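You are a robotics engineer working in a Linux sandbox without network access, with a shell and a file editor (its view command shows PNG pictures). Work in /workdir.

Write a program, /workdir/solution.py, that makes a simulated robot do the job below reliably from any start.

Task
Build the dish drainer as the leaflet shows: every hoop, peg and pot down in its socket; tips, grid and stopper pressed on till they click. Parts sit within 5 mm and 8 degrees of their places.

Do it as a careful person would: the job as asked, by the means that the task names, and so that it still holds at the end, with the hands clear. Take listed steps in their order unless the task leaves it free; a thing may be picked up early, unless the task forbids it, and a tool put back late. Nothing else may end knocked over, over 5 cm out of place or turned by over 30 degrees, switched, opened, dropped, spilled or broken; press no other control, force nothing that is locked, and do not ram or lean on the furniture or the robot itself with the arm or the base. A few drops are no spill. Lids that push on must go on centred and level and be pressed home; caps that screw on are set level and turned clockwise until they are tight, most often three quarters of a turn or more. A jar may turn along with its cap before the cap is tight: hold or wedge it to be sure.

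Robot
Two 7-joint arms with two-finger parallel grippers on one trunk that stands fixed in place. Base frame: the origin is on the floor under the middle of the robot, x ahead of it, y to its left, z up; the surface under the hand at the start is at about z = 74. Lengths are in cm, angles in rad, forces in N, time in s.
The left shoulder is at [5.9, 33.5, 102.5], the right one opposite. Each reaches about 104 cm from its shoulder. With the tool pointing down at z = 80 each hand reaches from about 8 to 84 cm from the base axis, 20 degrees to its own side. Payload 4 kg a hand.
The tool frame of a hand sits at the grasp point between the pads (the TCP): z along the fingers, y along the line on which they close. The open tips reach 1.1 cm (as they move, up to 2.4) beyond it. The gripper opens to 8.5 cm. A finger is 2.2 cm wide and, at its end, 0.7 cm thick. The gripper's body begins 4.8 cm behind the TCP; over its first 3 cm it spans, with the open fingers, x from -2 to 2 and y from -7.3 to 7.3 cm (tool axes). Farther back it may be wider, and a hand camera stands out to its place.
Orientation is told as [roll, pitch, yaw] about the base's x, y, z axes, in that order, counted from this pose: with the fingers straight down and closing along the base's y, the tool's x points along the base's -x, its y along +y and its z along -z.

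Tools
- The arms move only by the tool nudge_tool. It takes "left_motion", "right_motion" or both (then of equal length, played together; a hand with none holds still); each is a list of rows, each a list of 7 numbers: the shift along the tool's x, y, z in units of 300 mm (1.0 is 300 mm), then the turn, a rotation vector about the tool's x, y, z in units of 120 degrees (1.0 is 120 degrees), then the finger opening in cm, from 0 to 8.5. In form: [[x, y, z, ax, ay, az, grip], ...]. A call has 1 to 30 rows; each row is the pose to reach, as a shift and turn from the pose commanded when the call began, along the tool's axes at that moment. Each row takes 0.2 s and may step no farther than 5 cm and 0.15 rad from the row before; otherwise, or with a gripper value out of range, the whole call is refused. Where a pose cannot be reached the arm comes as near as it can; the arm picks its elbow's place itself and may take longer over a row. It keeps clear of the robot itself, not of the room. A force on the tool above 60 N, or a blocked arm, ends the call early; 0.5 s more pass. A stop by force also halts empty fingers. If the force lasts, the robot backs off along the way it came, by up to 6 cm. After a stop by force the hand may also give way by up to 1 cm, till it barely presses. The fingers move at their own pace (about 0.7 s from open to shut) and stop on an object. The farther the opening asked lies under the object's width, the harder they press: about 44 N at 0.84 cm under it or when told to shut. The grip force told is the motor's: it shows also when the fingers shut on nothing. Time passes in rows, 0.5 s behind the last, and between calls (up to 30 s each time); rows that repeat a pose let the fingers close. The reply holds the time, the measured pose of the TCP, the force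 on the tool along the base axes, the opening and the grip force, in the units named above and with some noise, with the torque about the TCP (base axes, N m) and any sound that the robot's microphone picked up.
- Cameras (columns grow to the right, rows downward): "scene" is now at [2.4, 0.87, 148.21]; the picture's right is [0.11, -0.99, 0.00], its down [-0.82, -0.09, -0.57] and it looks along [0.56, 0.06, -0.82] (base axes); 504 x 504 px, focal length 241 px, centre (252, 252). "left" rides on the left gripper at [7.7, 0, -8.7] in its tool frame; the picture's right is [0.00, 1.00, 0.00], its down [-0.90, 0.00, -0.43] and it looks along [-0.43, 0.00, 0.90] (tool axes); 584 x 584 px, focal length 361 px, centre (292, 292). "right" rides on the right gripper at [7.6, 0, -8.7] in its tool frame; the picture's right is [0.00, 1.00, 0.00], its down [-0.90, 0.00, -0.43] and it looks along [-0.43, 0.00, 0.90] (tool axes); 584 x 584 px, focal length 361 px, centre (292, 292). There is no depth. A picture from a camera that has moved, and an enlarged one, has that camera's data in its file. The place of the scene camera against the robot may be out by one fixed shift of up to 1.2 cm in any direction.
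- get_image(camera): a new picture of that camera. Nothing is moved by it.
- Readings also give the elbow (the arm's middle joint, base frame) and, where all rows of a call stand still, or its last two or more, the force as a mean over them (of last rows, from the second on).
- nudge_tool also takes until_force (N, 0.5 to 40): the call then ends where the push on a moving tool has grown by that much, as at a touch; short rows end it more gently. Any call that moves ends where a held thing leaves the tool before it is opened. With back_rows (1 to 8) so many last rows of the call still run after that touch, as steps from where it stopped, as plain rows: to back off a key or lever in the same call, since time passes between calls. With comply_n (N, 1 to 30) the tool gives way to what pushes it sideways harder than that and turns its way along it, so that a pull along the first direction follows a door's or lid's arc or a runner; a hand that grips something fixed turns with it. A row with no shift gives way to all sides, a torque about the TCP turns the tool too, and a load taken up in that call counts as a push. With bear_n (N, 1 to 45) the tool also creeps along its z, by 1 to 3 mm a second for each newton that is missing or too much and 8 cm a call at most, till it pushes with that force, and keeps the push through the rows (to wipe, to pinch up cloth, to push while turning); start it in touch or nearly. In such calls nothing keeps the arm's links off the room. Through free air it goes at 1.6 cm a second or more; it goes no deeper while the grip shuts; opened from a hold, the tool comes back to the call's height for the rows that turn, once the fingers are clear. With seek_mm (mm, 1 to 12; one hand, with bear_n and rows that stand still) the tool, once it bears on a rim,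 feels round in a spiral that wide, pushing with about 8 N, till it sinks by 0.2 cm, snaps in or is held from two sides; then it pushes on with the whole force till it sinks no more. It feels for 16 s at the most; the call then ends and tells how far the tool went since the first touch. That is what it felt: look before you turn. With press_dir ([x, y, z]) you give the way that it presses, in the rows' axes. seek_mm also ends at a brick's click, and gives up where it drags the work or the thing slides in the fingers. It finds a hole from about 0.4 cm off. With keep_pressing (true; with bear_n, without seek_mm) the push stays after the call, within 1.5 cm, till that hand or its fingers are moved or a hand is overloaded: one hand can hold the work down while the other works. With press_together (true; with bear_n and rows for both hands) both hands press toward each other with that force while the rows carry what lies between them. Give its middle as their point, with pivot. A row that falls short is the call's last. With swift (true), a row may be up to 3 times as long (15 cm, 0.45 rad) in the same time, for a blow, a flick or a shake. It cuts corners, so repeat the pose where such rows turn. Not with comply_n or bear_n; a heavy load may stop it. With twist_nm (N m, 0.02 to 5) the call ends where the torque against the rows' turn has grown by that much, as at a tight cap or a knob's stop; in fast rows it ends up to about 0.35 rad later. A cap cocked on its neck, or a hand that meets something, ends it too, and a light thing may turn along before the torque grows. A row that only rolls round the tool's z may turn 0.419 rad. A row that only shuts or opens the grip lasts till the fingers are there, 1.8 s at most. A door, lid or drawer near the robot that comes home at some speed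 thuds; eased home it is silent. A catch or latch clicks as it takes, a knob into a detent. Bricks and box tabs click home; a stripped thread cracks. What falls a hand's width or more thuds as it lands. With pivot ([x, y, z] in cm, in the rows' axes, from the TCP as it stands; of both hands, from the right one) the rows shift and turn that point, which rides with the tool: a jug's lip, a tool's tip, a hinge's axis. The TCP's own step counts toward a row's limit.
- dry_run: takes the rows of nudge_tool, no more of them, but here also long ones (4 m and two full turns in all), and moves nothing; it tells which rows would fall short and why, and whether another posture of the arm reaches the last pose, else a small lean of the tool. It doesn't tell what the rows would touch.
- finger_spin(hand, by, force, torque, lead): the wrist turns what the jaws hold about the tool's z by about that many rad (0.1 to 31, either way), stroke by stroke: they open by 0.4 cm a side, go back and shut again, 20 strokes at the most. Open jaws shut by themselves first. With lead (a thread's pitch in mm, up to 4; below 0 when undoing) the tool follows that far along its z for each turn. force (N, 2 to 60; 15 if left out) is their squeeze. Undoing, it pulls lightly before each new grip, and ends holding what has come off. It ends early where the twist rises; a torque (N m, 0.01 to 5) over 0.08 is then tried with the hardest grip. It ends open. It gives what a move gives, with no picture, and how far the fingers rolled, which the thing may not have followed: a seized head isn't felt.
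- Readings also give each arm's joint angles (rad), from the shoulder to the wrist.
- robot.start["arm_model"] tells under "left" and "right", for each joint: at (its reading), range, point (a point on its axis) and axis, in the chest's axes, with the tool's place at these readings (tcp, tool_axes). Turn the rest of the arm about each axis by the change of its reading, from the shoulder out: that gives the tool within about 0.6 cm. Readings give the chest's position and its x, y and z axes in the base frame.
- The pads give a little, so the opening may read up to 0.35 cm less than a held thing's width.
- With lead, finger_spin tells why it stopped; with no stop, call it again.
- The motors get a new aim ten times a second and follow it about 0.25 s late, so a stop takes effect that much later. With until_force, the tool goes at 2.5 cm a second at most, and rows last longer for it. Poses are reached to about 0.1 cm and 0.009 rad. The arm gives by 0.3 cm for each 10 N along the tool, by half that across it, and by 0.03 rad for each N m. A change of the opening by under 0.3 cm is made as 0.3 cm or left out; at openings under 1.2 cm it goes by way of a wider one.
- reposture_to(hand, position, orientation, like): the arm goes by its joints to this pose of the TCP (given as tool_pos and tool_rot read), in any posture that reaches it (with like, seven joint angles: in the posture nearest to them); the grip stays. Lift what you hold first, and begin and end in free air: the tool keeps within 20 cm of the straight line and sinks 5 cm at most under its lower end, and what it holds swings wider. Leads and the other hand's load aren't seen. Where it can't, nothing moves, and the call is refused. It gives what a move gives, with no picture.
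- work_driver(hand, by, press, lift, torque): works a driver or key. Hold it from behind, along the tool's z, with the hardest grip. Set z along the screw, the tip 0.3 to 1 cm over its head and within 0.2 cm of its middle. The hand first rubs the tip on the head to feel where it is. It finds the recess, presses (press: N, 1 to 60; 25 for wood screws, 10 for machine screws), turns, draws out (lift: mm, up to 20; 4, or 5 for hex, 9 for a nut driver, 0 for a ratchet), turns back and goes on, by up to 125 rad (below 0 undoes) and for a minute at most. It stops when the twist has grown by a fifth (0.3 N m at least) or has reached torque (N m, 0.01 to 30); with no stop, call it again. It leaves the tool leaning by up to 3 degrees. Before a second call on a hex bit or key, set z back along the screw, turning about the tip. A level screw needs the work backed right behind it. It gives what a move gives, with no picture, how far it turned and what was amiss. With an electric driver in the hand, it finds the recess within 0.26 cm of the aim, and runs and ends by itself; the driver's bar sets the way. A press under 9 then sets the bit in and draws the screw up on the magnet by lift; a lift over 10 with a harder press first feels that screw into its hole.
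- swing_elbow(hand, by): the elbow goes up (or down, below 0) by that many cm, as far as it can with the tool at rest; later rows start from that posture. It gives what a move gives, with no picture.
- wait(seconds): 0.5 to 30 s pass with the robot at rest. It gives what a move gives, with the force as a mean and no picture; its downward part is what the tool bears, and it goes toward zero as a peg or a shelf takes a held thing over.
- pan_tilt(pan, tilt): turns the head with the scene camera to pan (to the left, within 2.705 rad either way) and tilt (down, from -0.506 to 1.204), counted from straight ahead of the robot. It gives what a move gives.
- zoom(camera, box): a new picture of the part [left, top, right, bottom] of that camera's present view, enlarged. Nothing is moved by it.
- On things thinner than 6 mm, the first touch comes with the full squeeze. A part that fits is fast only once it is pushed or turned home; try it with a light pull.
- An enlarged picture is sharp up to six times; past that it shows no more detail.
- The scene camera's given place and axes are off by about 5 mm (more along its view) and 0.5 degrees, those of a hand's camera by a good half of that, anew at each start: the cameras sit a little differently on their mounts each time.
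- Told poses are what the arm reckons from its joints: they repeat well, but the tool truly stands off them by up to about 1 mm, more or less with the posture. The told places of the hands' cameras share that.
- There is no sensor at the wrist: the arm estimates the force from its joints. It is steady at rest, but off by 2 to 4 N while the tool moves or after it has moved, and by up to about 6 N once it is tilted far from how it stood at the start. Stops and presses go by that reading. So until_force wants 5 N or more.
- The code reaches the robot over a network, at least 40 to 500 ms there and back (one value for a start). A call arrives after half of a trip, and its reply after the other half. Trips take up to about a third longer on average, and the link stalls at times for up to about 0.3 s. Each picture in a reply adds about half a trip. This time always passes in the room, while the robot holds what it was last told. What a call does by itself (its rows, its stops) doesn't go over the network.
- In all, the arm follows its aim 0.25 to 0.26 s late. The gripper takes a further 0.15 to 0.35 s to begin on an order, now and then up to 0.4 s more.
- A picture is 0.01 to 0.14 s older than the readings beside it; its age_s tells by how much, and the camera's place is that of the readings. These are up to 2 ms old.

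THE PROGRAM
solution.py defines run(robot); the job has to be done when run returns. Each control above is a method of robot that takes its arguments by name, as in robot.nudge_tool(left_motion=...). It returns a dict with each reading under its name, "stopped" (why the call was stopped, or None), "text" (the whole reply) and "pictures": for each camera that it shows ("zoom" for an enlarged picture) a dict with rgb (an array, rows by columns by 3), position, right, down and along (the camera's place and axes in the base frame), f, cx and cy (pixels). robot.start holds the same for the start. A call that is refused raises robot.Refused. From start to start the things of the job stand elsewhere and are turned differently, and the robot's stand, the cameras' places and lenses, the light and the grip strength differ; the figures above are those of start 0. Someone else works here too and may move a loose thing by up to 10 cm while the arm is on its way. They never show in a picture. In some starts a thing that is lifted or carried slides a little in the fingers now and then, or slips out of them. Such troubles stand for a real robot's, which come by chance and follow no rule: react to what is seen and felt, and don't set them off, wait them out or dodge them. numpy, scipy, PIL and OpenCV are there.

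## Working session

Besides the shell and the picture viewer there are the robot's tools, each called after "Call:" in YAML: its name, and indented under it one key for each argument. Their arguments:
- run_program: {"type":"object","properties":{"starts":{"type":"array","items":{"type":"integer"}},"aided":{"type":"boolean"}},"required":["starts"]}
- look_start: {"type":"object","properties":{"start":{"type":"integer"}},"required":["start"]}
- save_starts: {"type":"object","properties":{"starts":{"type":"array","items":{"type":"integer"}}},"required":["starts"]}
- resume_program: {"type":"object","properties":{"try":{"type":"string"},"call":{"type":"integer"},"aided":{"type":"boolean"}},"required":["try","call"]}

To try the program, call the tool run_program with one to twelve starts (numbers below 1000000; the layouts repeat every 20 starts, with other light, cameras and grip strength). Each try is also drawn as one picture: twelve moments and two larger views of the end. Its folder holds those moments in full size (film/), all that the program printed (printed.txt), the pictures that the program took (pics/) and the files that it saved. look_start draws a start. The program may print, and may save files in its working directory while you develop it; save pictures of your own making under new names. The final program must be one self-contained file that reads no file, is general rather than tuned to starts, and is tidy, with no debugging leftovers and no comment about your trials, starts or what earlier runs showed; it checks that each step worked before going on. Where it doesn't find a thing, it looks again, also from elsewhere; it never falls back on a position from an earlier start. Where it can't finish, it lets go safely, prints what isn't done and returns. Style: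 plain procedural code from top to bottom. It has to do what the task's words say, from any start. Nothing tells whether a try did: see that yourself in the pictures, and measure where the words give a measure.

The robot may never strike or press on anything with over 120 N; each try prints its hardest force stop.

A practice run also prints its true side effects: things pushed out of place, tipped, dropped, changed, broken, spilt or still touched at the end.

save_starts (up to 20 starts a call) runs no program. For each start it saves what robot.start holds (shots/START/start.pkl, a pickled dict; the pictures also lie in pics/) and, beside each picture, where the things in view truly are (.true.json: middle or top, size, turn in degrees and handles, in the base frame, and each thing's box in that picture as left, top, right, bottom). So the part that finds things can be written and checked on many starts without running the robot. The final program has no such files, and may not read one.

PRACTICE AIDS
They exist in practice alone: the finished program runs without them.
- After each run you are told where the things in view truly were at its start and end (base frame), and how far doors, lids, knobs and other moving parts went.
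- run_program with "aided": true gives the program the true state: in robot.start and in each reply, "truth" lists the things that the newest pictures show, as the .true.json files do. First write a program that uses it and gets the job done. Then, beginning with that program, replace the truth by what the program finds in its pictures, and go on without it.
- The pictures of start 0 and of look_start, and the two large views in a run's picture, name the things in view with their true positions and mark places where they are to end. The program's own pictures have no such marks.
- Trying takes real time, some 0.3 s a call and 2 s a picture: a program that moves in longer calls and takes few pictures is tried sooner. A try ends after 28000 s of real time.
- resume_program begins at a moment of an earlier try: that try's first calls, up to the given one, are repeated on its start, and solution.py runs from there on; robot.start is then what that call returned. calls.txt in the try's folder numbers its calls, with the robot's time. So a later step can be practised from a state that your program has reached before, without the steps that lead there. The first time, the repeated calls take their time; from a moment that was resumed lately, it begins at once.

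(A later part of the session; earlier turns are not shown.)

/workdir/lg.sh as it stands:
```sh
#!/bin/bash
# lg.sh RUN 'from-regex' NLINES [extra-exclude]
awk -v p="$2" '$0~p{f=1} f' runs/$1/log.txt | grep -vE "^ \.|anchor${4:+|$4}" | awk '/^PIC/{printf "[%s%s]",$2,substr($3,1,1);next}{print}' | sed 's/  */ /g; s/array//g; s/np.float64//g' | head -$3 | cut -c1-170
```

Call:
run_program:
  starts: [60,61,62,63,65,66,70,72,73,76,78]
  aided: true

```text
start 60: the program ran to its end; ended at 828 s after 583 calls; force stops 0; side effects: none; picture: runs/020_start60/film.png
truly, at the start (base frame, cm): drainer base middle [50.9, 11.0, 75.3], turned -90.0 degrees; tall hoop middle [42.8, 49.5, 80.6], turned -90.0 degrees; tall hoop middle [57.8, 49.6, 80.6], turned -90.0 degrees; tall hoop middle [42.9, 42.0, 80.6], turned -90.0 degrees; low hoop middle [57.9, 42.1, 78.9], turned -90.0 degrees; low hoop middle [42.9, 34.5, 78.9], turned -90.0 degrees; low hoop middle [57.9, 34.6, 78.9], turned -90.0 degrees; glass peg middle [37.8, -24.8, 80.2], turned -92.0 degrees; glass peg middle [44.0, -25.1, 80.2], turned -92.0 degrees; glass peg middle [50.1, -25.3, 80.2], turned -92.0 degrees; cutlery pot middle [71.5, -33.3, 76.7], turned -102.0 degrees; brush pot middle [53.6, -15.4, 78.1], turned 29.0 degrees; peg tip middle [62.3, -14.1, 75.7], turned -178.0 degrees; peg tip middle [37.3, -16.4, 75.7], turned -103.0 degrees; cutlery grid middle [31.3, -37.5, 75.0], turned 90.0 degrees; drain stopper middle [31.2, -21.8, 75.3], turned -125.0 degrees
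truly, at the end (base frame, cm): drainer base middle [50.9, 11.0, 75.3], turned -89.0 degrees; tall hoop middle [54.9, 17.8, 80.5], turned -89.0 degrees; tall hoop middle [54.9, 21.3, 80.5], turned -89.0 degrees; tall hoop middle [54.8, 24.8, 80.5], turned -89.0 degrees; low hoop middle [55.0, 7.3, 78.8], turned -89.0 degrees; low hoop middle [54.9, 10.8, 78.8], turned 91.0 degrees; low hoop middle [54.9, 14.3, 78.8], turned -89.0 degrees; glass peg middle [43.1, 15.9, 80.1], turned -61.0 degrees; glass peg middle [42.9, 23.4, 80.1], turned -61.0 degrees; glass peg middle [43.1, 8.4, 80.1], turned -57.0 degrees; cutlery pot middle [57.8, -0.7, 79.6], turned -36.0 degrees; brush pot middle [49.8, -0.7, 78.0], turned 39.0 degrees; peg tip middle [43.1, 15.9, 85.6], turned -135.0 degrees; peg tip middle [42.9, 23.4, 85.6], turned -62.0 degrees; peg tip middle [43.1, 8.4, 85.6], turned -107.0 degrees; cutlery grid middle [57.8, -0.7, 84.3], turned -3.0 degrees

start 61: the program ran to its end; ended at 1806 s after 1107 calls; force stops 4, the hardest at 74 N; side effects: drainer tip0 is still touched; picture: runs/020_start61/film.png
truly, at the start (base frame, cm): drainer base middle [36.9, 3.4, 75.3], turned -86.0 degrees; tall hoop middle [30.6, 45.4, 80.6], turned -88.0 degrees; tall hoop middle [45.6, 45.8, 80.6], turned -88.0 degrees; tall hoop middle [30.8, 37.9, 80.6], turned -88.0 degrees; low hoop middle [45.8, 38.3, 78.9], turned -88.0 degrees; low hoop middle [31.0, 30.4, 78.9], turned -88.0 degrees; low hoop middle [46.0, 30.8, 78.9], turned -88.0 degrees; glass peg middle [27.0, -29.5, 80.2], turned -90.0 degrees; glass peg middle [33.2, -29.5, 80.2], turned -90.0 degrees; glass peg middle [39.4, -29.5, 80.2], turned -90.0 degrees; cutlery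 pot middle [60.5, -31.6, 76.7], turned 87.0 degrees; brush pot middle [41.4, -21.5, 78.1], turned -63.0 degrees; peg tip middle [21.3, -20.5, 74.9], turned 59.0 degrees; peg tip middle [46.4, -36.1, 75.7], turned 79.0 degrees; peg tip middle [19.5, -25.7, 74.9], turned -133.0 degrees; cutlery grid middle [33.1, -39.8, 75.4], turned 26.0 degrees
truly, at the end (base frame, cm): drainer base middle [30.7, -9.2, 75.3], turned -86.0 degrees; tall hoop middle [33.6, 4.9, 80.5], turned -86.0 degrees; tall hoop middle [33.9, 1.4, 80.5], turned -86.0 degrees; tall hoop middle [53.9, 12.0, 75.1], turned -26.0 degrees; low hoop middle [35.0, -12.6, 78.8], turned -86.0 degrees; glass peg middle [22.5, -4.8, 80.1], turned 22.0 degrees; glass peg middle [23.0, -12.2, 80.1], turned 31.0 degrees; glass peg middle [21.9, 2.7, 80.1], turned 1.0 degrees; cutlery pot middle [60.9, -31.5, 76.6], turned 87.0 degrees; brush pot middle [42.1, -56.0, 78.1], turned -12.0 degrees; peg tip middle [21.1, -5.0, 88.0], turned 81.0 degrees; peg tip middle [21.9, 2.7, 85.6], turned 140.0 degrees; peg tip middle [18.9, -26.1, 74.9], turned -144.0 degrees; cutlery grid middle [51.0, -68.4, 75.4], turned 77.0 degrees; drain stopper middle [23.1, -21.5, 76.1], turned 23.0 degrees; drying board middle [46.4, -58.0, 75.2], turned -38.0 degrees

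start 62: the program ran to its end; ended at 1012 s after 634 calls; force stops 0; side effects: none; picture: runs/020_start62/film.png
truly, at the start (base frame, cm): drainer base middle [36.3, 1.0, 75.3], turned -177.0 degrees; tall hoop middle [31.1, 45.5, 80.6], turned -93.0 degrees; tall hoop middle [46.1, 44.8, 80.6], turned -93.0 degrees; tall hoop middle [30.8, 38.0, 80.6], turned -93.0 degrees; low hoop middle [45.8, 37.3, 78.9], turned -93.0 degrees; low hoop middle [30.4, 30.5, 78.9], turned -93.0 degrees; low hoop middle [45.4, 29.8, 78.9], turned -93.0 degrees; glass peg middle [27.6, -27.9, 80.2], turned -96.0 degrees; glass peg middle [33.8, -28.6, 80.2], turned -96.0 degrees; glass peg middle [40.0, -29.3, 80.2], turned -96.0 degrees; cutlery pot middle [56.2, -42.0, 79.3], turned 165.0 degrees; brush pot middle [35.4, -17.1, 78.1], turned 87.0 degrees; peg tip middle [22.6, -23.3, 75.3], turned -126.0 degrees; peg tip middle [34.0, -25.1, 75.7], turned 84.0 degrees; peg tip middle [44.3, -29.6, 75.7], turned 158.0 degrees; cutlery grid middle [54.3, -30.0, 75.4], turned 20.0 degrees
truly, at the end (base frame, cm): drainer base middle [36.3, 1.0, 75.3], turned -177.0 degrees; tall hoop middle [43.3, -2.7, 80.5], turned -177.0 degrees; tall hoop middle [46.8, -2.5, 80.5], turned -177.0 degrees; tall hoop middle [50.3, -2.3, 80.5], turned -177.0 degrees; low hoop middle [32.8, -3.2, 78.8], turned -177.0 degrees; low hoop middle [36.3, -3.0, 78.8], turned -177.0 degrees; low hoop middle [39.8, -2.9, 78.8], turned -177.0 degrees; glass peg middle [33.4, 8.6, 80.1], turned -91.0 degrees; glass peg middle [40.9, 9.0, 80.1], turned 178.0 degrees; glass peg middle [48.4, 9.4, 80.1], turned -64.0 degrees; cutlery pot middle [25.0, -6.3, 79.6], turned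 126.0 degrees; brush pot middle [24.6, 1.7, 78.0], turned 77.0 degrees; peg tip middle [40.9, 9.0, 85.6], turned -37.0 degrees; peg tip middle [48.4, 9.4, 85.6], turned 109.0 degrees; peg tip middle [33.4, 8.6, 85.6], turned -158.0 degrees; cutlery grid middle [25.0, -6.3, 84.3], turned 77.0 degrees

start 63: the program ran to its end; ended at 915 s after 631 calls; force stops 0; side effects: none; picture: runs/020_start63/film.png
truly, at the start (base frame, cm): drainer base middle [48.3, 1.7, 75.3], turned 173.0 degrees; tall hoop middle [41.3, 38.8, 80.6], turned -94.0 degrees; tall hoop middle [56.2, 37.7, 80.6], turned -94.0 degrees; tall hoop middle [40.7, 31.3, 80.6], turned -94.0 degrees; low hoop middle [55.7, 30.2, 78.9], turned -94.0 degrees; low hoop middle [40.1, 23.8, 78.9], turned -94.0 degrees; low hoop middle [55.1, 22.7, 78.9], turned -94.0 degrees; glass peg middle [35.4, -26.9, 80.2], turned -95.0 degrees; glass peg middle [41.6, -27.4, 80.2], turned -95.0 degrees; glass peg middle [47.8, -27.9, 80.2], turned -95.0 degrees; cutlery pot middle [56.1, -30.1, 79.7], turned -94.0 degrees; brush pot middle [60.9, -19.8, 78.1], turned 176.0 degrees; peg tip middle [43.7, -16.4, 75.7], turned 9.0 degrees; peg tip middle [47.6, -21.8, 75.7], turned 72.0 degrees; peg tip middle [63.5, -44.9, 75.0], turned -177.0 degrees; cutlery grid middle [45.6, -39.3, 75.4], turned 81.0 degrees
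truly, at the end (base frame, cm): drainer base middle [48.3, 1.8, 75.3], turned 173.0 degrees; tall hoop middle [54.6, -3.1, 80.5], turned 173.0 degrees; tall hoop middle [58.1, -3.5, 80.5], turned -7.0 degrees; tall hoop middle [61.5, -3.9, 80.5], turned -7.0 degrees; low hoop middle [44.2, -1.8, 78.8], turned 173.0 degrees; low hoop middle [47.6, -2.2, 78.8], turned 173.0 degrees; low hoop middle [51.1, -2.6, 78.8], turned 173.0 degrees; glass peg middle [46.8, 9.8, 80.1], turned 178.0 degrees; glass peg middle [54.2, 8.9, 80.1], turned -69.0 degrees; glass peg middle [61.7, 8.0, 80.1], turned -77.0 degrees; cutlery pot middle [35.9, -3.5, 79.6], turned -51.0 degrees; brush pot middle [36.9, 4.4, 78.0], turned -145.0 degrees; peg tip middle [61.7, 8.0, 85.6], turned 34.0 degrees; peg tip middle [46.8, 9.8, 85.6], turned 143.0 degrees; cutlery grid middle [35.9, -3.5, 84.3], turned 108.0 degrees; drain stopper middle [37.7, 11.6, 76.1], turned 128.0 degrees

start 65: the program ran to its end; ended at 1803 s after 1045 calls; force stops 0; side effects: none; picture: runs/020_start65/film.png
truly, at the start (base frame, cm): drainer base middle [61.7, 9.1, 75.3], turned -96.0 degrees; tall hoop middle [51.0, 49.4, 80.6], turned -89.0 degrees; tall hoop middle [66.0, 49.7, 80.6], turned -89.0 degrees; tall hoop middle [51.1, 41.9, 80.6], turned -89.0 degrees; low hoop middle [66.1, 42.2, 78.9], turned -89.0 degrees; low hoop middle [51.3, 34.4, 78.9], turned -89.0 degrees; low hoop middle [66.3, 34.7, 78.9], turned -89.0 degrees; glass peg middle [46.6, -24.7, 80.2], turned -87.0 degrees; glass peg middle [52.8, -24.4, 80.2], turned -87.0 degrees; glass peg middle [59.0, -24.1, 80.2], turned -87.0 degrees; cutlery pot middle [69.9, -34.0, 79.7], turned 142.0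 degrees; brush pot middle [66.0, -17.3, 78.1], turned 115.0 degrees; peg tip middle [47.6, -13.0, 75.7], turned 84.0 degrees; peg tip middle [44.2, -17.8, 75.7], turned -120.0 degrees; peg tip middle [76.6, -13.1, 74.9], turned 98.0 degrees; cutlery grid middle [56.0, -37.3, 75.2], turned -111.0 degrees
truly, at the end (base frame, cm): drainer base middle [61.8, 9.1, 75.3], turned -96.0 degrees; tall hoop middle [66.8, 18.9, 80.5], turned -96.0 degrees; tall hoop middle [101.6, 29.0, 74.6], turned -32.0 degrees; tall hoop middle [67.2, 22.4, 80.5], turned -96.0 degrees; low hoop middle [65.4, 5.0, 78.8], turned -96.0 degrees; low hoop middle [65.8, 8.5, 78.8], turned -96.0 degrees; low hoop middle [66.1, 11.9, 78.8], turned -96.0 degrees; glass peg middle [53.7, 7.5, 80.1], turned -57.0 degrees; glass peg middle [54.5, 14.9, 80.1], turned -54.0 degrees; glass peg middle [55.3, 22.4, 80.1], turned -43.0 degrees; cutlery pot middle [67.3, -3.3, 79.6], turned 176.0 degrees; brush pot middle [59.3, -2.5, 78.0], turned 97.0 degrees; peg tip middle [55.3, 22.4, 85.6], turned 127.0 degrees; peg tip middle [54.5, 14.9, 85.6], turned -84.0 degrees; peg tip middle [53.7, 7.5, 85.6], turned 91.0 degrees; cutlery grid middle [67.3, -3.3, 84.3], turned -8.0 degrees
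Not done: tall hoop 3

start 66: the program ran to its end; ended at 858 s after 595 calls; force stops 0; side effects: none; picture: runs/020_start66/film.png
truly, at the start (base frame, cm): drainer base middle [48.1, 7.4, 75.3], turned 2.0 degrees; tall hoop middle [42.2, 43.4, 80.6], turned -89.0 degrees; tall hoop middle [57.2, 43.6, 80.6], turned -89.0 degrees; tall hoop middle [42.3, 35.9, 80.6], turned -89.0 degrees; low hoop middle [57.3, 36.1, 78.9], turned -89.0 degrees; low hoop middle [42.4, 28.4, 78.9], turned -89.0 degrees; low hoop middle [57.4, 28.6, 78.9], turned -89.0 degrees; glass peg middle [37.4, -25.8, 80.2], turned -87.0 degrees; glass peg middle [43.6, -25.4, 80.2], turned -87.0 degrees; glass peg middle [49.8, -25.1, 80.2], turned -87.0 degrees; cutlery pot middle [56.3, -32.9, 79.7], turned -170.0 degrees; brush pot middle [58.5, -13.9, 78.1], turned 162.0 degrees; peg tip middle [39.1, -29.1, 75.7], turned 3.0 degrees; peg tip middle [35.6, -35.1, 75.7], turned -42.0 degrees; peg tip middle [47.3, -14.9, 75.7], turned 64.0 degrees; cutlery grid middle [46.9, -37.8, 75.3], turned 3.0 degrees
truly, at the end (base frame, cm): drainer base middle [48.1, 7.4, 75.3], turned 2.0 degrees; tall hoop middle [37.7, 11.0, 80.5], turned -178.0 degrees; tall hoop middle [41.2, 11.1, 80.5], turned -178.0 degrees; tall hoop middle [34.2, 10.9, 80.5], turned -178.0 degrees; low hoop middle [51.7, 11.5, 78.8], turned -178.0 degrees; low hoop middle [44.7, 11.3, 78.8], turned -178.0 degrees; low hoop middle [48.2, 11.3, 78.8], turned -178.0 degrees; glass peg middle [35.9, -0.9, 80.1], turned -55.0 degrees; glass peg middle [43.4, -0.6, 80.1], turned -52.0 degrees; glass peg middle [50.9, -0.4, 80.1], turned -56.0 degrees; cutlery pot middle [59.6, 14.5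, 79.6], turned -137.0 degrees; brush pot middle [60.0, 6.6, 78.0], turned -178.0 degrees; peg tip middle [43.4, -0.6, 85.6], turned 35.0 degrees; peg tip middle [50.9, -0.4, 85.6], turned -1.0 degrees; peg tip middle [35.9, -0.9, 85.6], turned 81.0 degrees; cutlery grid middle [59.6, 14.5, 84.3], turned 131.0 degrees

start 70: the program ran to its end; ended at 1815 s after 777 calls; force stops 0; side effects: none; picture: runs/020_start70/film.png
truly, at the start (base frame, cm): drainer base middle [52.8, -1.7, 75.3], turned -90.0 degrees; tall hoop middle [46.0, 36.0, 80.6], turned -90.0 degrees; tall hoop middle [61.0, 36.0, 80.6], turned -90.0 degrees; tall hoop middle [46.0, 28.5, 80.6], turned -90.0 degrees; low hoop middle [61.0, 28.5, 78.9], turned -90.0 degrees; low hoop middle [46.0, 21.0, 78.9], turned -90.0 degrees; low hoop middle [61.0, 21.0, 78.9], turned -90.0 degrees; glass peg middle [42.0, -34.5, 80.2], turned -90.0 degrees; glass peg middle [48.2, -34.5, 80.2], turned -90.0 degrees; glass peg middle [54.4, -34.5, 80.2], turned -90.0 degrees; cutlery pot middle [71.8, -38.7, 79.3], turned -101.0 degrees; brush pot middle [67.7, -30.1, 78.1], turned -54.0 degrees; peg tip middle [58.5, -30.2, 75.7], turned -163.0 degrees; peg tip middle [56.9, -22.9, 75.7], turned 2.0 degrees; peg tip middle [51.2, -19.3, 74.9], turned -164.0 degrees; cutlery grid middle [53.6, -44.8, 75.4], turned -164.0 degrees
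truly, at the end (base frame, cm): drainer base middle [52.8, -1.7, 75.3], turned -90.0 degrees; tall hoop middle [56.8, 5.1, 80.5], turned -90.0 degrees; tall hoop middle [56.8, 8.6, 80.5], turned -90.0 degrees; tall hoop middle [56.8, 12.1, 80.5], turned -90.0 degrees; low hoop middle [58.1, 3.2, 78.8], turned -90.0 degrees; low hoop middle [56.8, -1.9, 78.8], turned -90.0 degrees; low hoop middle [56.8, 1.6, 78.8], turned -90.0 degrees; glass peg middle [44.9, 10.8, 80.1], turned -34.0 degrees; glass peg middle [44.9, 3.3, 80.1], turned -42.0 degrees; glass peg middle [44.9, -4.2, 80.1], turned -47.0 degrees; cutlery pot middle [59.6, -13.4, 79.6], turned -127.0 degrees; brush pot middle [51.5, -13.4, 78.0], turned -43.0 degrees; peg tip middle [44.9, -4.2, 85.6], turned -122.0 degrees; peg tip middle [44.9, 3.3, 85.6], turned 29.0 degrees; peg tip middle [44.9, 10.8, 85.6], turned 131.0 degrees; cutlery grid middle [59.6, -13.4, 84.3], turned -134.0 degrees

start 72: the program ran to its end; ended at 802 s after 553 calls; force stops 0; side effects: none; picture: runs/020_start72/film.png
truly, at the start (base frame, cm): drainer base middle [52.6, 2.3, 75.3], turned -93.0 degrees; tall hoop middle [40.6, 42.7, 80.6], turned -89.0 degrees; tall hoop middle [55.6, 42.9, 80.6], turned -89.0 degrees; tall hoop middle [40.7, 35.2, 80.6], turned -89.0 degrees; low hoop middle [55.7, 35.4, 78.9], turned -89.0 degrees; low hoop middle [40.8, 27.7, 78.9], turned -89.0 degrees; low hoop middle [55.8, 27.9, 78.9], turned -89.0 degrees; glass peg middle [37.0, -29.5, 80.2], turned -90.0 degrees; glass peg middle [43.2, -29.5, 80.2], turned -90.0 degrees; glass peg middle [49.4, -29.5, 80.2], turned -90.0 degrees; cutlery pot middle [66.7, -35.5, 79.3], turned -104.0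 degrees; brush pot middle [31.0, -27.6, 77.8], turned -97.0 degrees; peg tip middle [62.7, -41.4, 75.7], turned -92.0 degrees; peg tip middle [29.0, -36.8, 75.0], turned 51.0 degrees; peg tip middle [44.4, -19.9, 75.7], turned 115.0 degrees; cutlery grid middle [55.5, -35.7, 75.4], turned 107.0 degrees
truly, at the end (base frame, cm): drainer base middle [52.6, 2.3, 75.3], turned -93.0 degrees; tall hoop middle [57.0, 8.9, 80.5], turned -93.0 degrees; tall hoop middle [57.2, 12.4, 80.5], turned -93.0 degrees; tall hoop middle [57.4, 15.9, 80.5], turned -93.0 degrees; low hoop middle [56.5, -1.6, 78.8], turned -93.0 degrees; low hoop middle [56.7, 1.9, 78.8], turned -93.0 degrees; low hoop middle [56.9, 5.4, 78.8], turned -93.0 degrees; glass peg middle [44.7, 0.3, 80.1], turned -56.0 degrees; glass peg middle [45.5, 15.2, 80.1], turned -46.0 degrees; glass peg middle [45.1, 7.7, 80.1], turned -51.0 degrees; cutlery pot middle [58.8, -9.8, 79.6], turned -76.0 degrees; brush pot middle [50.7, -9.4, 78.0], turned 52.0 degrees; peg tip middle [44.7, 0.3, 85.6], turned -47.0 degrees; peg tip middle [45.1, 7.7, 85.6], turned 177.0 degrees; peg tip middle [45.5, 15.2, 85.6], turned 146.0 degrees; cutlery grid middle [58.8, -9.8, 84.3], turned 132.0 degrees

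start 73: the program ran to its end; ended at 1802 s after 1113 calls; force stops 0; side effects: drainer hoop0 on the floor; picture: runs/020_start73/film.png
truly, at the start (base frame, cm): drainer base middle [57.6, 10.2, 75.3], turned -91.0 degrees; tall hoop middle [45.2, 50.1, 80.6], turned -84.0 degrees; tall hoop middle [60.1, 51.7, 80.6], turned -84.0 degrees; tall hoop middle [46.1, 42.6, 80.6], turned -84.0 degrees; low hoop middle [61.0, 44.3, 78.9], turned -84.0 degrees; low hoop middle [46.9, 35.1, 78.9], turned -84.0 degrees; low hoop middle [61.8, 36.8, 78.9], turned -84.0 degrees; glass peg middle [40.7, -26.1, 80.2], turned -87.0 degrees; glass peg middle [46.9, -25.8, 80.2], turned -87.0 degrees; glass peg middle [53.1, -25.5, 80.2], turned -87.0 degrees; cutlery pot middle [65.6, -29.7, 79.7], turned 160.0 degrees; brush pot middle [69.6, -21.0, 77.8], turned 124.0 degrees; peg tip middle [39.5, -10.3, 74.9], turned -7.0 degrees; peg tip middle [37.9, -20.8, 75.7], turned 68.0 degrees; peg tip middle [37.2, -32.8, 75.7], turned 35.0 degrees; cutlery grid middle [50.6, -36.9, 75.4], turned -158.0 degrees
truly, at the end (base frame, cm): drainer base middle [57.6, 10.2, 75.3], turned -91.0 degrees; tall hoop middle [61.7, 20.5, 80.5], turned -90.0 degrees; tall hoop middle [61.8, 24.0, 80.5], turned -90.0 degrees; low hoop middle [61.6, 6.5, 78.8], turned -91.0 degrees; low hoop middle [61.7, 10.0, 78.8], turned -91.0 degrees; low hoop middle [61.7, 13.5, 78.8], turned -90.0 degrees; glass peg middle [49.8, 7.8, 80.1], turned -58.0 degrees; glass peg middle [49.8, 15.3, 80.1], turned -49.0 degrees; glass peg middle [49.9, 22.8, 80.1], turned -42.0 degrees; cutlery pot middle [64.3, -1.5, 79.6], turned -175.0 degrees; brush pot middle [56.2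, -1.4, 78.0], turned 137.0 degrees; peg tip middle [49.9, 22.8, 85.6], turned 29.0 degrees; peg tip middle [49.8, 15.3, 85.6], turned 20.0 degrees; peg tip middle [49.8, 7.8, 85.6], turned 91.0 degrees; cutlery grid middle [64.3, -1.5, 84.3], turned -99.0 degrees; drain stopper middle [49.0, -1.4, 76.1], turned -42.0 degrees

start 76: the program ran to its end; ended at 1021 s after 684 calls; force stops 0; side effects: none; picture: runs/020_start76/film.png
truly, at the start (base frame, cm): drainer base middle [57.7, 5.5, 75.3], turned -92.0 degrees; tall hoop middle [56.0, 45.0, 80.6], turned -85.0 degrees; tall hoop middle [70.9, 46.3, 80.6], turned -85.0 degrees; tall hoop middle [56.6, 37.6, 80.6], turned -85.0 degrees; low hoop middle [71.6, 38.9, 78.9], turned -85.0 degrees; low hoop middle [57.3, 30.1, 78.9], turned -85.0 degrees; low hoop middle [72.2, 31.4, 78.9], turned -85.0 degrees; glass peg middle [45.5, -30.8, 80.2], turned -88.0 degrees; glass peg middle [51.7, -30.6, 80.2], turned -88.0 degrees; glass peg middle [57.9, -30.4, 80.2], turned -88.0 degrees; cutlery pot middle [72.2, -33.6, 79.7], turned 101.0 degrees; brush pot middle [68.0, -24.6, 78.1], turned -88.0 degrees; peg tip middle [48.1, -20.8, 75.7], turned 74.0 degrees; peg tip middle [53.8, -40.6, 75.7], turned -42.0 degrees; peg tip middle [76.9, -41.3, 74.9], turned -144.0 degrees; cutlery grid middle [45.3, -42.2, 75.4], turned -147.0 degrees
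truly, at the end (base frame, cm): drainer base middle [57.7, 5.5, 75.3], turned -92.0 degrees; tall hoop middle [62.1, 15.6, 80.5], turned -92.0 degrees; tall hoop middle [62.0, 12.1, 80.5], turned -92.0 degrees; tall hoop middle [62.2, 19.1, 80.5], turned -92.0 degrees; low hoop middle [61.6, 1.6, 78.8], turned -92.0 degrees; low hoop middle [61.8, 8.6, 78.8], turned -92.0 degrees; low hoop middle [61.7, 5.1, 78.8], turned -92.0 degrees; glass peg middle [50.0, 10.7, 80.1], turned -51.0 degrees; glass peg middle [50.3, 18.2, 80.1], turned -35.0 degrees; glass peg middle [49.8, 3.2, 80.1], turned -49.0 degrees; cutlery pot middle [64.1, -6.4, 79.6], turned 118.0 degrees; brush pot middle [56.1, -6.1, 78.0], turned -69.0 degrees; peg tip middle [50.3, 18.2, 85.6], turned 88.0 degrees; peg tip middle [50.0, 10.7, 85.6], turned 70.0 degrees; peg tip middle [49.8, 3.2, 85.6], turned -168.0 degrees; cutlery grid middle [64.1, -6.4, 84.3], turned -101.0 degrees

start 78: the program ran to its end; ended at 991 s after 639 calls; force stops 0; side effects: none; picture: runs/020_start78/film.png
truly, at the start (base frame, cm): drainer base middle [59.4, 3.9, 75.3], turned 100.0 degrees; tall hoop middle [52.1, 45.6, 80.6], turned -92.0 degrees; tall hoop middle [67.0, 45.2, 80.6], turned -92.0 degrees; tall hoop middle [51.8, 38.1, 80.6], turned -92.0 degrees; low hoop middle [66.8, 37.7, 78.9], turned -92.0 degrees; low hoop middle [51.6, 30.6, 78.9], turned -92.0 degrees; low hoop middle [66.6, 30.2, 78.9], turned -92.0 degrees; glass peg middle [47.0, -29.5, 80.2], turned -90.0 degrees; glass peg middle [53.2, -29.5, 80.2], turned -90.0 degrees; glass peg middle [59.4, -29.5, 80.2], turned -90.0 degrees; cutlery pot middle [60.6, -37.3, 79.7], turned 171.0 degrees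; brush pot middle [72.2, -24.4, 78.1], turned -90.0 degrees; peg tip middle [41.3, -20.1, 74.9], turned 53.0 degrees; peg tip middle [41.5, -35.9, 75.3], turned 17.0 degrees; peg tip middle [53.1, -26.1, 75.7], turned 165.0 degrees; cutlery grid middle [48.5, -39.0, 75.4], turned 34.0 degrees
truly, at the end (base frame, cm): drainer base middle [59.4, 3.9, 75.3], turned 100.0 degrees; tall hoop middle [57.2, -7.0, 80.5], turned -80.0 degrees; tall hoop middle [56.6, -3.5, 80.5], turned -80.0 degrees; tall hoop middle [57.8, -10.4, 80.5], turned -80.0 degrees; low hoop middle [54.9, 6.8, 78.8], turned -80.0 degrees; low hoop middle [56.0, 0.0, 78.8], turned -80.0 degrees; low hoop middle [55.5, 3.4, 78.8], turned -80.0 degrees; glass peg middle [66.6, 7.6, 80.1], turned -141.0 degrees; glass peg middle [67.9, 0.3, 80.1], turned -179.0 degrees; glass peg middle [69.1, -7.1, 80.1], turned -83.0 degrees; cutlery pot middle [50.7, 14.3, 79.6], turned -96.0 degrees; brush pot middle [58.6, 15.7, 78.0], turned -57.0 degrees; peg tip middle [67.9, 0.3, 85.6], turned 136.0 degrees; peg tip middle [66.6, 7.6, 85.6], turned 155.0 degrees; peg tip middle [69.1, -7.1, 85.6], turned 157.0 degrees; cutlery grid middle [50.7, 14.3, 84.3], turned 85.0 degrees
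```

```bash
cd /workdir; python3 sm.py 020 | sed -E 's/( h){3,}/ hhh/g; s/(NOWAY SHOVE\? ){2,}/NOWAY-SHOVE?xN /g; s/(NOWAY ){3,}/NOWAYxN /g; s/(MISS ){3,}/MISSxN /g' | cut -c1-620
```

```text
020_start60 OK 826.9 197 pictures 
    None: h | low1: LOST[42 12 87] h i | peg0: i i | peg2: LOST[43 8 84] h i | cut0: det LOST[ 60 -43 81] h det i
020_start61 BAD [(('tall hoop', 2), [-0.3, 3.5, 0.1], 0), (('tip', 1), [-1.5, -0.2, 2.4], 0), (('tip', 2), [-2.0, 7.2, 2.4], 0), (('cutlery pot', 0), [22.6, -11.1, -3.0], 90), (('grid', 0), [12.7, -48.0, - 1805.2 390 pictures 
    tal0: LOST[35 26 88] h MISS MISS MOVED drainer base [37.4  0.1 75.3] [arr MOVED low hoop [29.4 18.9 76.9] [array([ MOVED low hoop [45.3 24.1 79. ] [array([ BASE MOVED [ 0.46 -3.25] i | tal1: MOVED drainer base [36.5 -1.2 75.3] [arr MOVED low hoop [46.2 28.2 79. ] [array([ MOVED low hoop [44.8 21.5 79. ] [array([ BASE MOVED [-0.89 -1.32] MISS MOVED drainer base [35.5 -2.5 75.3] [arr MOVED low hoop [45.7 26.7 79. ] [array([ MOVED low hoop [27.7 16.7 76.8] [array([ MOVED low hoop [44.  20.1 79. ] [array([ MOVED glass peg [ 26.8 -31.7  80.2] [arr MOVED glass peg [ 33.  -31.5  80.2] [arr MOVED glass peg [ 39.2 -31
020_start62 OK 1010.1 209 pictures 
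    sto0: det det dry dry i | low1: LOST[36 -2 85] h i | tip0: MISS h i | tip1: det i | cut0: LOST[ 52 -40 82] h i | gri0: LOST[ 49 -26 77] h i noclick prT
020_start63 OK 914.4 208 pictures 
    sto0: LOST[ 66 -19 83] h det i | tal1: dry i | peg0: MOVED drying board [ 46.9 -27.8  75.2] [ i | tip1: MISS h MISS i | tip2: det det i | gri0: LOST[ 45 -27 79] h i
020_start65 BAD [(('tall hoop', 2), [0.3, 3.5, 0.1], 0)] unclicked [] 1802.2 410 pictures Not done: tall hoop 3
    sto0: MISS h i | tal0: LOST[64 23 84] h det dry dry i | tal1: LOST[66 33 90] h i | tal2: hh | tip2: det LOST[ 78 -25 78] h det i
020_start66 OK 856.7 192 pictures 
    sto0: LOST[55 -5 78] h dry det det i | tal2: LOST[49 17 84] h det i | tip0: i i i | tip1: MISS i
020_start70 BAD [(('low hoop', 2), [0.0, 3.5, 0.0], 0)] unclicked [] 1813.7 250 pictures 
    low2: LOST[57 3 92 ] h NOWAY-SHOVE?xN | tip0: det det det dry det i | cut0: LOST[ 71 -38 82] h det det i | gri0: i noclick prT | bru0: LOST[ 51 -13 81] h i
020_start72 OK 801.1 182 pictures 
    peg1: LOST[ 49 -26 83] h i | peg2: LOST[44 -1 83] h i | tip1: det LOST[ 48 -55 78] h dry det i
020_start73 BAD [(('tall hoop', 2), [-0.0, 3.6, 0.1], 0)] unclicked [] 1801.7 459 pictures 
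    tal1: LOST[60 47 90] h i | tal2: SND LOST[56 26 93] SND h MISS hhh | peg2: i i | tip0: LOST[39 3 77] h i | tip2: LOST[ 40 -30 79] h i | gri0: i noclick prT
020_start76 OK 1019.7 237 pictures 
    tal0: MOVED drying board [64.1 38.2 75.2] [arr i | peg0: LOST[ 46 -12 82] h i | peg2: LOST[52 -1 83] h i | tip1: det i | tip2: det det dry det LOST[ 51 -60 77] h i | gri0: NOWAY SHOVE MOVED cutlery grid [ 46.1 -45.2  75. ] [ LOST[ 50 -34  78] h i
020_start78 OK 989.6 206 pictures 
    sto0: det det i | tal0: dry i | tal2: LOST[66 45 82] h i | peg1: LOST[ 65 -10 87] h det i | tip1: LOST[ 52 -20  80] h i | tip2: det i
```

```bash
cd /workdir && ./lg.sh 020_start61 "FORCED DROP tall" 22 "elbow|correction| fit " | cut -c1-140; awk '/FORCED DROP tall/{f=1} f&&/^missed/{n++} n==2' runs/020_start61/log.txt | grep -E "^ \.|^way|^==" | head -14 | sed 's/  */ /g; s/q \[[^]]*\]//; s/\] \[[^]]*\] F/] F/' | cut -c1-170; ./lg.sh 020_start65 "== ..tall hoop., 1. 1" 12 "elbow|correction| fit " | cut -c1-140; ./lg.sh 020_start73 "== ..tall hoop., 2. 0" 16 "elbow|correction| fit " | cut -c1-140;  ./lg.sh 020_start70 "FORCED DROP low" 7 "elbow|correction| fit " | cut -c1-140
```

```text
FORCED DROP tall hoop
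LOST tall hoop [35.75 26.58 88.05]
== ('tall hoop', 0) 1 155.5
hunt tall hoop [35.75 26.58 88.05]
[36s][37s][38s][39s][40s][41s][42s][43s][44s][45s]base [0.1, 0.44] 17
 gone low hoop [30.78 30.11 78.87] 0.2
[46l][47l][48s]examined tall hoop [0.07, 0.22, 0.14, 0.8] [31.25 27.18 79.24] 28 T [-0.05 -0.02 -0.06] tilt 28/28
[49l][50l][51s]examined tall hoop [0.76, 0.3] [31.21 27.15 79.25] 27 T [-0.09 -0.05 -0.05] tilt 27/28
way ('left', False, 1.9, 'lean', ([34., 20.]), 'to', 0)
[52l]before grasp tall hoop [0.04 0.01 0.02] 0.83 1.0 T [-0.07 -0.01 -0.05] tilt 28/28
missed tall hoop 1.139894602163821 2.27
== ('tall hoop', 0) 2 191.3
[53l][54l][55s]examined tall hoop [0.17, 0.6, 0.62, 0.6, 0.32] [30.93 25.13 76.04] 76 T [-0.07 -0.07 0.24] tilt 76/76
[56l][57l][58s]examined tall hoop [0.57, 0.6, 0.31, 0.57, 0.29] [30.94 25.22 75.84] 75 T [-0.06 0.02 0.04] tilt 75/76
way ('left', False, 5.9, 'lean', ([45., 30.]), 'to', 0)
[59l]before grasp tall hoop [0.04 0.04 0.01] 0.58 0.88 T [-0.03 0.07 0.04] tilt 75/76
missed tall hoop 1.6270445471741368 2.27
== ('tall hoop', 0) 3 217.1
MOVED drainer base [37.4 0.1 75.3] [([36.9, 3.4, 75.3])]
MOVED low hoop [29.4 18.9 76.9] [([45.8, 38.3, 78.9]), ([31. , 30.4, 78.9]), ([46. , 30.8, 78.9])]
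MOVED low hoop [45.3 24.1 79. ] [([45.8, 38.3, 78.9]), ([31. , 30.4, 78.9]), ([46. , 30.8, 78.9])]
[60l][61l][62s]examined tall hoop [0.04, 0.48, 0.06, 0.57, 0.34] [32.01 41.5 80.48] 5 T [-0.09 0.1 -0.12] tilt 5/6
== ('tall hoop', 0) 3 217.1
 . 221.7 l [ 35.05 38.14 101.14] e [ 0.04 -0.08 0.05] F [-0.5, -0.5, 0.6] op 2.27  
 . 224.0 l [ 33.84 48.31 100.1 ] e [-0.01 0.02 -0.04] F [0.3, -0.9, -0.4] op 2.27  
 . 226.9 l [32.87 56.95 99.38] e [ 0.04 -0.18 0.08] F [0.0, -0.8, -2.3] op 2.27  
 . 232.6 l [ 34.88 44.83 100.22] e [ 0. -0.1 -0.01] F [-0.9, -0.8, 0.0] op 2.27  
 . 234.7 l [ 36.72 34.24 101.02] e [ 0.06 -0.05 0. ] F [0.2, 1.4, 1.3] op 2.27  
 . 237.8 l [ 35.18 42.71 101.02] e [ 0.06 -0.06 0. ] F [-0.2, -0.8, 0.6] op 2.27  
 . 240.6 l [ 33.85 49.82 100.99] e [ 0.03 -0.02 -0.03] F [-0.5, -0.5, 1.8] op 2.27  
way ('left', False, 0.6, 'lean', array([11., 10.]), 'to', 0)
 . 246.6 l [33.71 42.56 96.26] e [ 0.03 -0.03 -0.02] F [-1.0, -0.5, 1.2] op 2.27  
 . 247.9 l [32.21 42.01 89.64] e [-0.01 -0.03 0.04] F [-0.9, 0.0, 1.0] op 2.27  
 . 250.0 l [32.2 42.04 86.47] e [-0.02 0. 0.04] F [-1.1, -1.3, 0.9] op 2.27  {'until_force': 9} 
 . 251.4 l [32.21 42.04 86.48] e [-0. 0. 0.04] F [-1.0, -1.4, 1.1] op 1.2  
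 . 252.7 l [32.23 42.03 89.47] e [ 0.02 -0.01 0.02] F [0.8, -1.2, -0.1] op 1.2  
== ('tall hoop', 1) 1 338.1
hunt tall hoop [66.57 33.52 90.65]
[76s][77s][78s][79s][80s][81s][82s][83s][84s][85s]base [0.1, 0.41] 15
[86l][87l][88s]examined tall hoop [0.33, 0.34, 0.33, 0.36, 0.34] [32.85 43.91 78.42] 90 T [-18.15 -5.49 -2.18] tilt 90/0
[89l][90l][91s]examined tall hoop [0.33, 0.3, 0.3, 0.33, 0.33] [32.27 48.42 80.06] 136 T [-18.73 -0.98 -0.54] tilt 136/0
[92l][93l][94s]examined tall hoop [0.31, 0.3, 0.35, 0.37, 0.37] [32.91 50.52 78.64] 90 T [-18.09 1.12 -1.96] tilt 90/0
[95l][96l][97s]examined tall hoop [0.32, 0.29, 0.33, 0.36, 0.33] [32.9 54.37 78.41] 90 T [-18.1 4.97 -2.19] tilt 90/0
[98l][99l][100s]examined tall hoop [0.32, 0.28, 0.33, 0.35, 0.32] [33.07 50.04 78.53] 86 T [-17.93 0.64 -2.07] tilt 86/0
[101l][102l][103l][104l][105s]examined tall hoop [0.29, 0.36, 0.29, 0.35, 0.34] [31.48 39.86 74.71] 90 T [-19.52 -9.54 -5.89] tilt 90/0
[106l][107l][108s]examined tall hoop [0.28, 0.28, 0.27, 0.33, 0.34] [33.55 45.82 79.97] 152 T [-17.45 -3.58 -0.63] tilt 152/0
[109l][110l][111l][112l][113s]examined tall hoop [0.13, 0.14, 0.16, 0.25, 0.25] [73.41 67.33 79.06] 112 T [22.41 17.93 -1.54] tilt 112/0
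[114l][115l][116s]examined tall hoop [0.19, 0.19, 0.21, 0.27, 0.24] [73.08 67.96 79.03] 101 T [22.08 18.56 -1.57] tilt 101/0
== ('tall hoop', 2) 0 236.7
way ('left', False, 0.2, 'lean', ([0., 0.]), 'to', 0)
[59l]before grasp tall hoop [ 0.01 0.01 -0. ] 0.95 0.98 T [ 0.08 -0.03 -0.08] tilt 0/0
LOST tall hoop [56.95 26.74 93.92]
== ('tall hoop', 2) 1 259.9
hunt tall hoop [56.95 26.74 93.92]
[60s][61s][62s][63s][64s][65s][66s][67s][68s][69s]base [0.11, 0.43] 13
[70l][71l][72s]examined tall hoop [0.18, 0.2, 0.21, 0.22, 0.23] [70. 76.6 79.38] 56 T [ 8.2 52.6 -1.12] tilt 56/0
[73l][74l][75s]examined tall hoop [0.16, 0.11, 0.16, 0.19, 0.17] [46.54 81.57 79.37] 131 T [-15.26 57.57 -1.13] tilt 131/0
[76l][77l][78l][79l][80s]examined tall hoop [0.17, 0.17, 0.13, 0.26, 0.24] [28.46 44.21 79.79] 178 T [-33.34 20.21 -0.71] tilt 178/0
[81l][82l][83s]examined tall hoop [0.13, 0.16, 0.12, 0.4, 0.14] [34.69 70.09 84.5 ] 15 T [-27.11 46.09 4. ] tilt 15/0
[84l][85l][86s]examined tall hoop [0.21, 0.12, 0.12, 0.57, 0.43] [33.08 66.25 78.99] 90 T [-28.72 42.25 -1.51] tilt 90/0
[87l][88l][89s]examined tall hoop [0.55, 0.2, 0.08, 0.34, 0.3] [33.03 65.63 79. ] 90 T [-28.77 41.63 -1.5 ] tilt 90/0
way ('left', False, 2.2, 'lean', ([80., 10.]), 'to', 0)
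[90l]before grasp tall hoop [-0.33 -0.49 -0.01] 0.56 1.0 T [-29.11 41.15 -1.5 ] tilt 90/0
missed tall hoop -0.03305614743412377 2.2
FORCED DROP low hoop
LOST low hoop [57.73 3.18 92.3 ]
== ('low hoop', 2) 1 315.1
hunt low hoop [57.73 3.18 92.3 ]
[61s][62s][63s][64s][65s][66s][67s][68s][69s][70s]base [0.1, 0.39] 7
[71r][72l][73s]examined low hoop [0.85, 0.85] [58.01 3.22 78.87] 0 T [-0.09 0.02 0.07] tilt 0/0
way None
```

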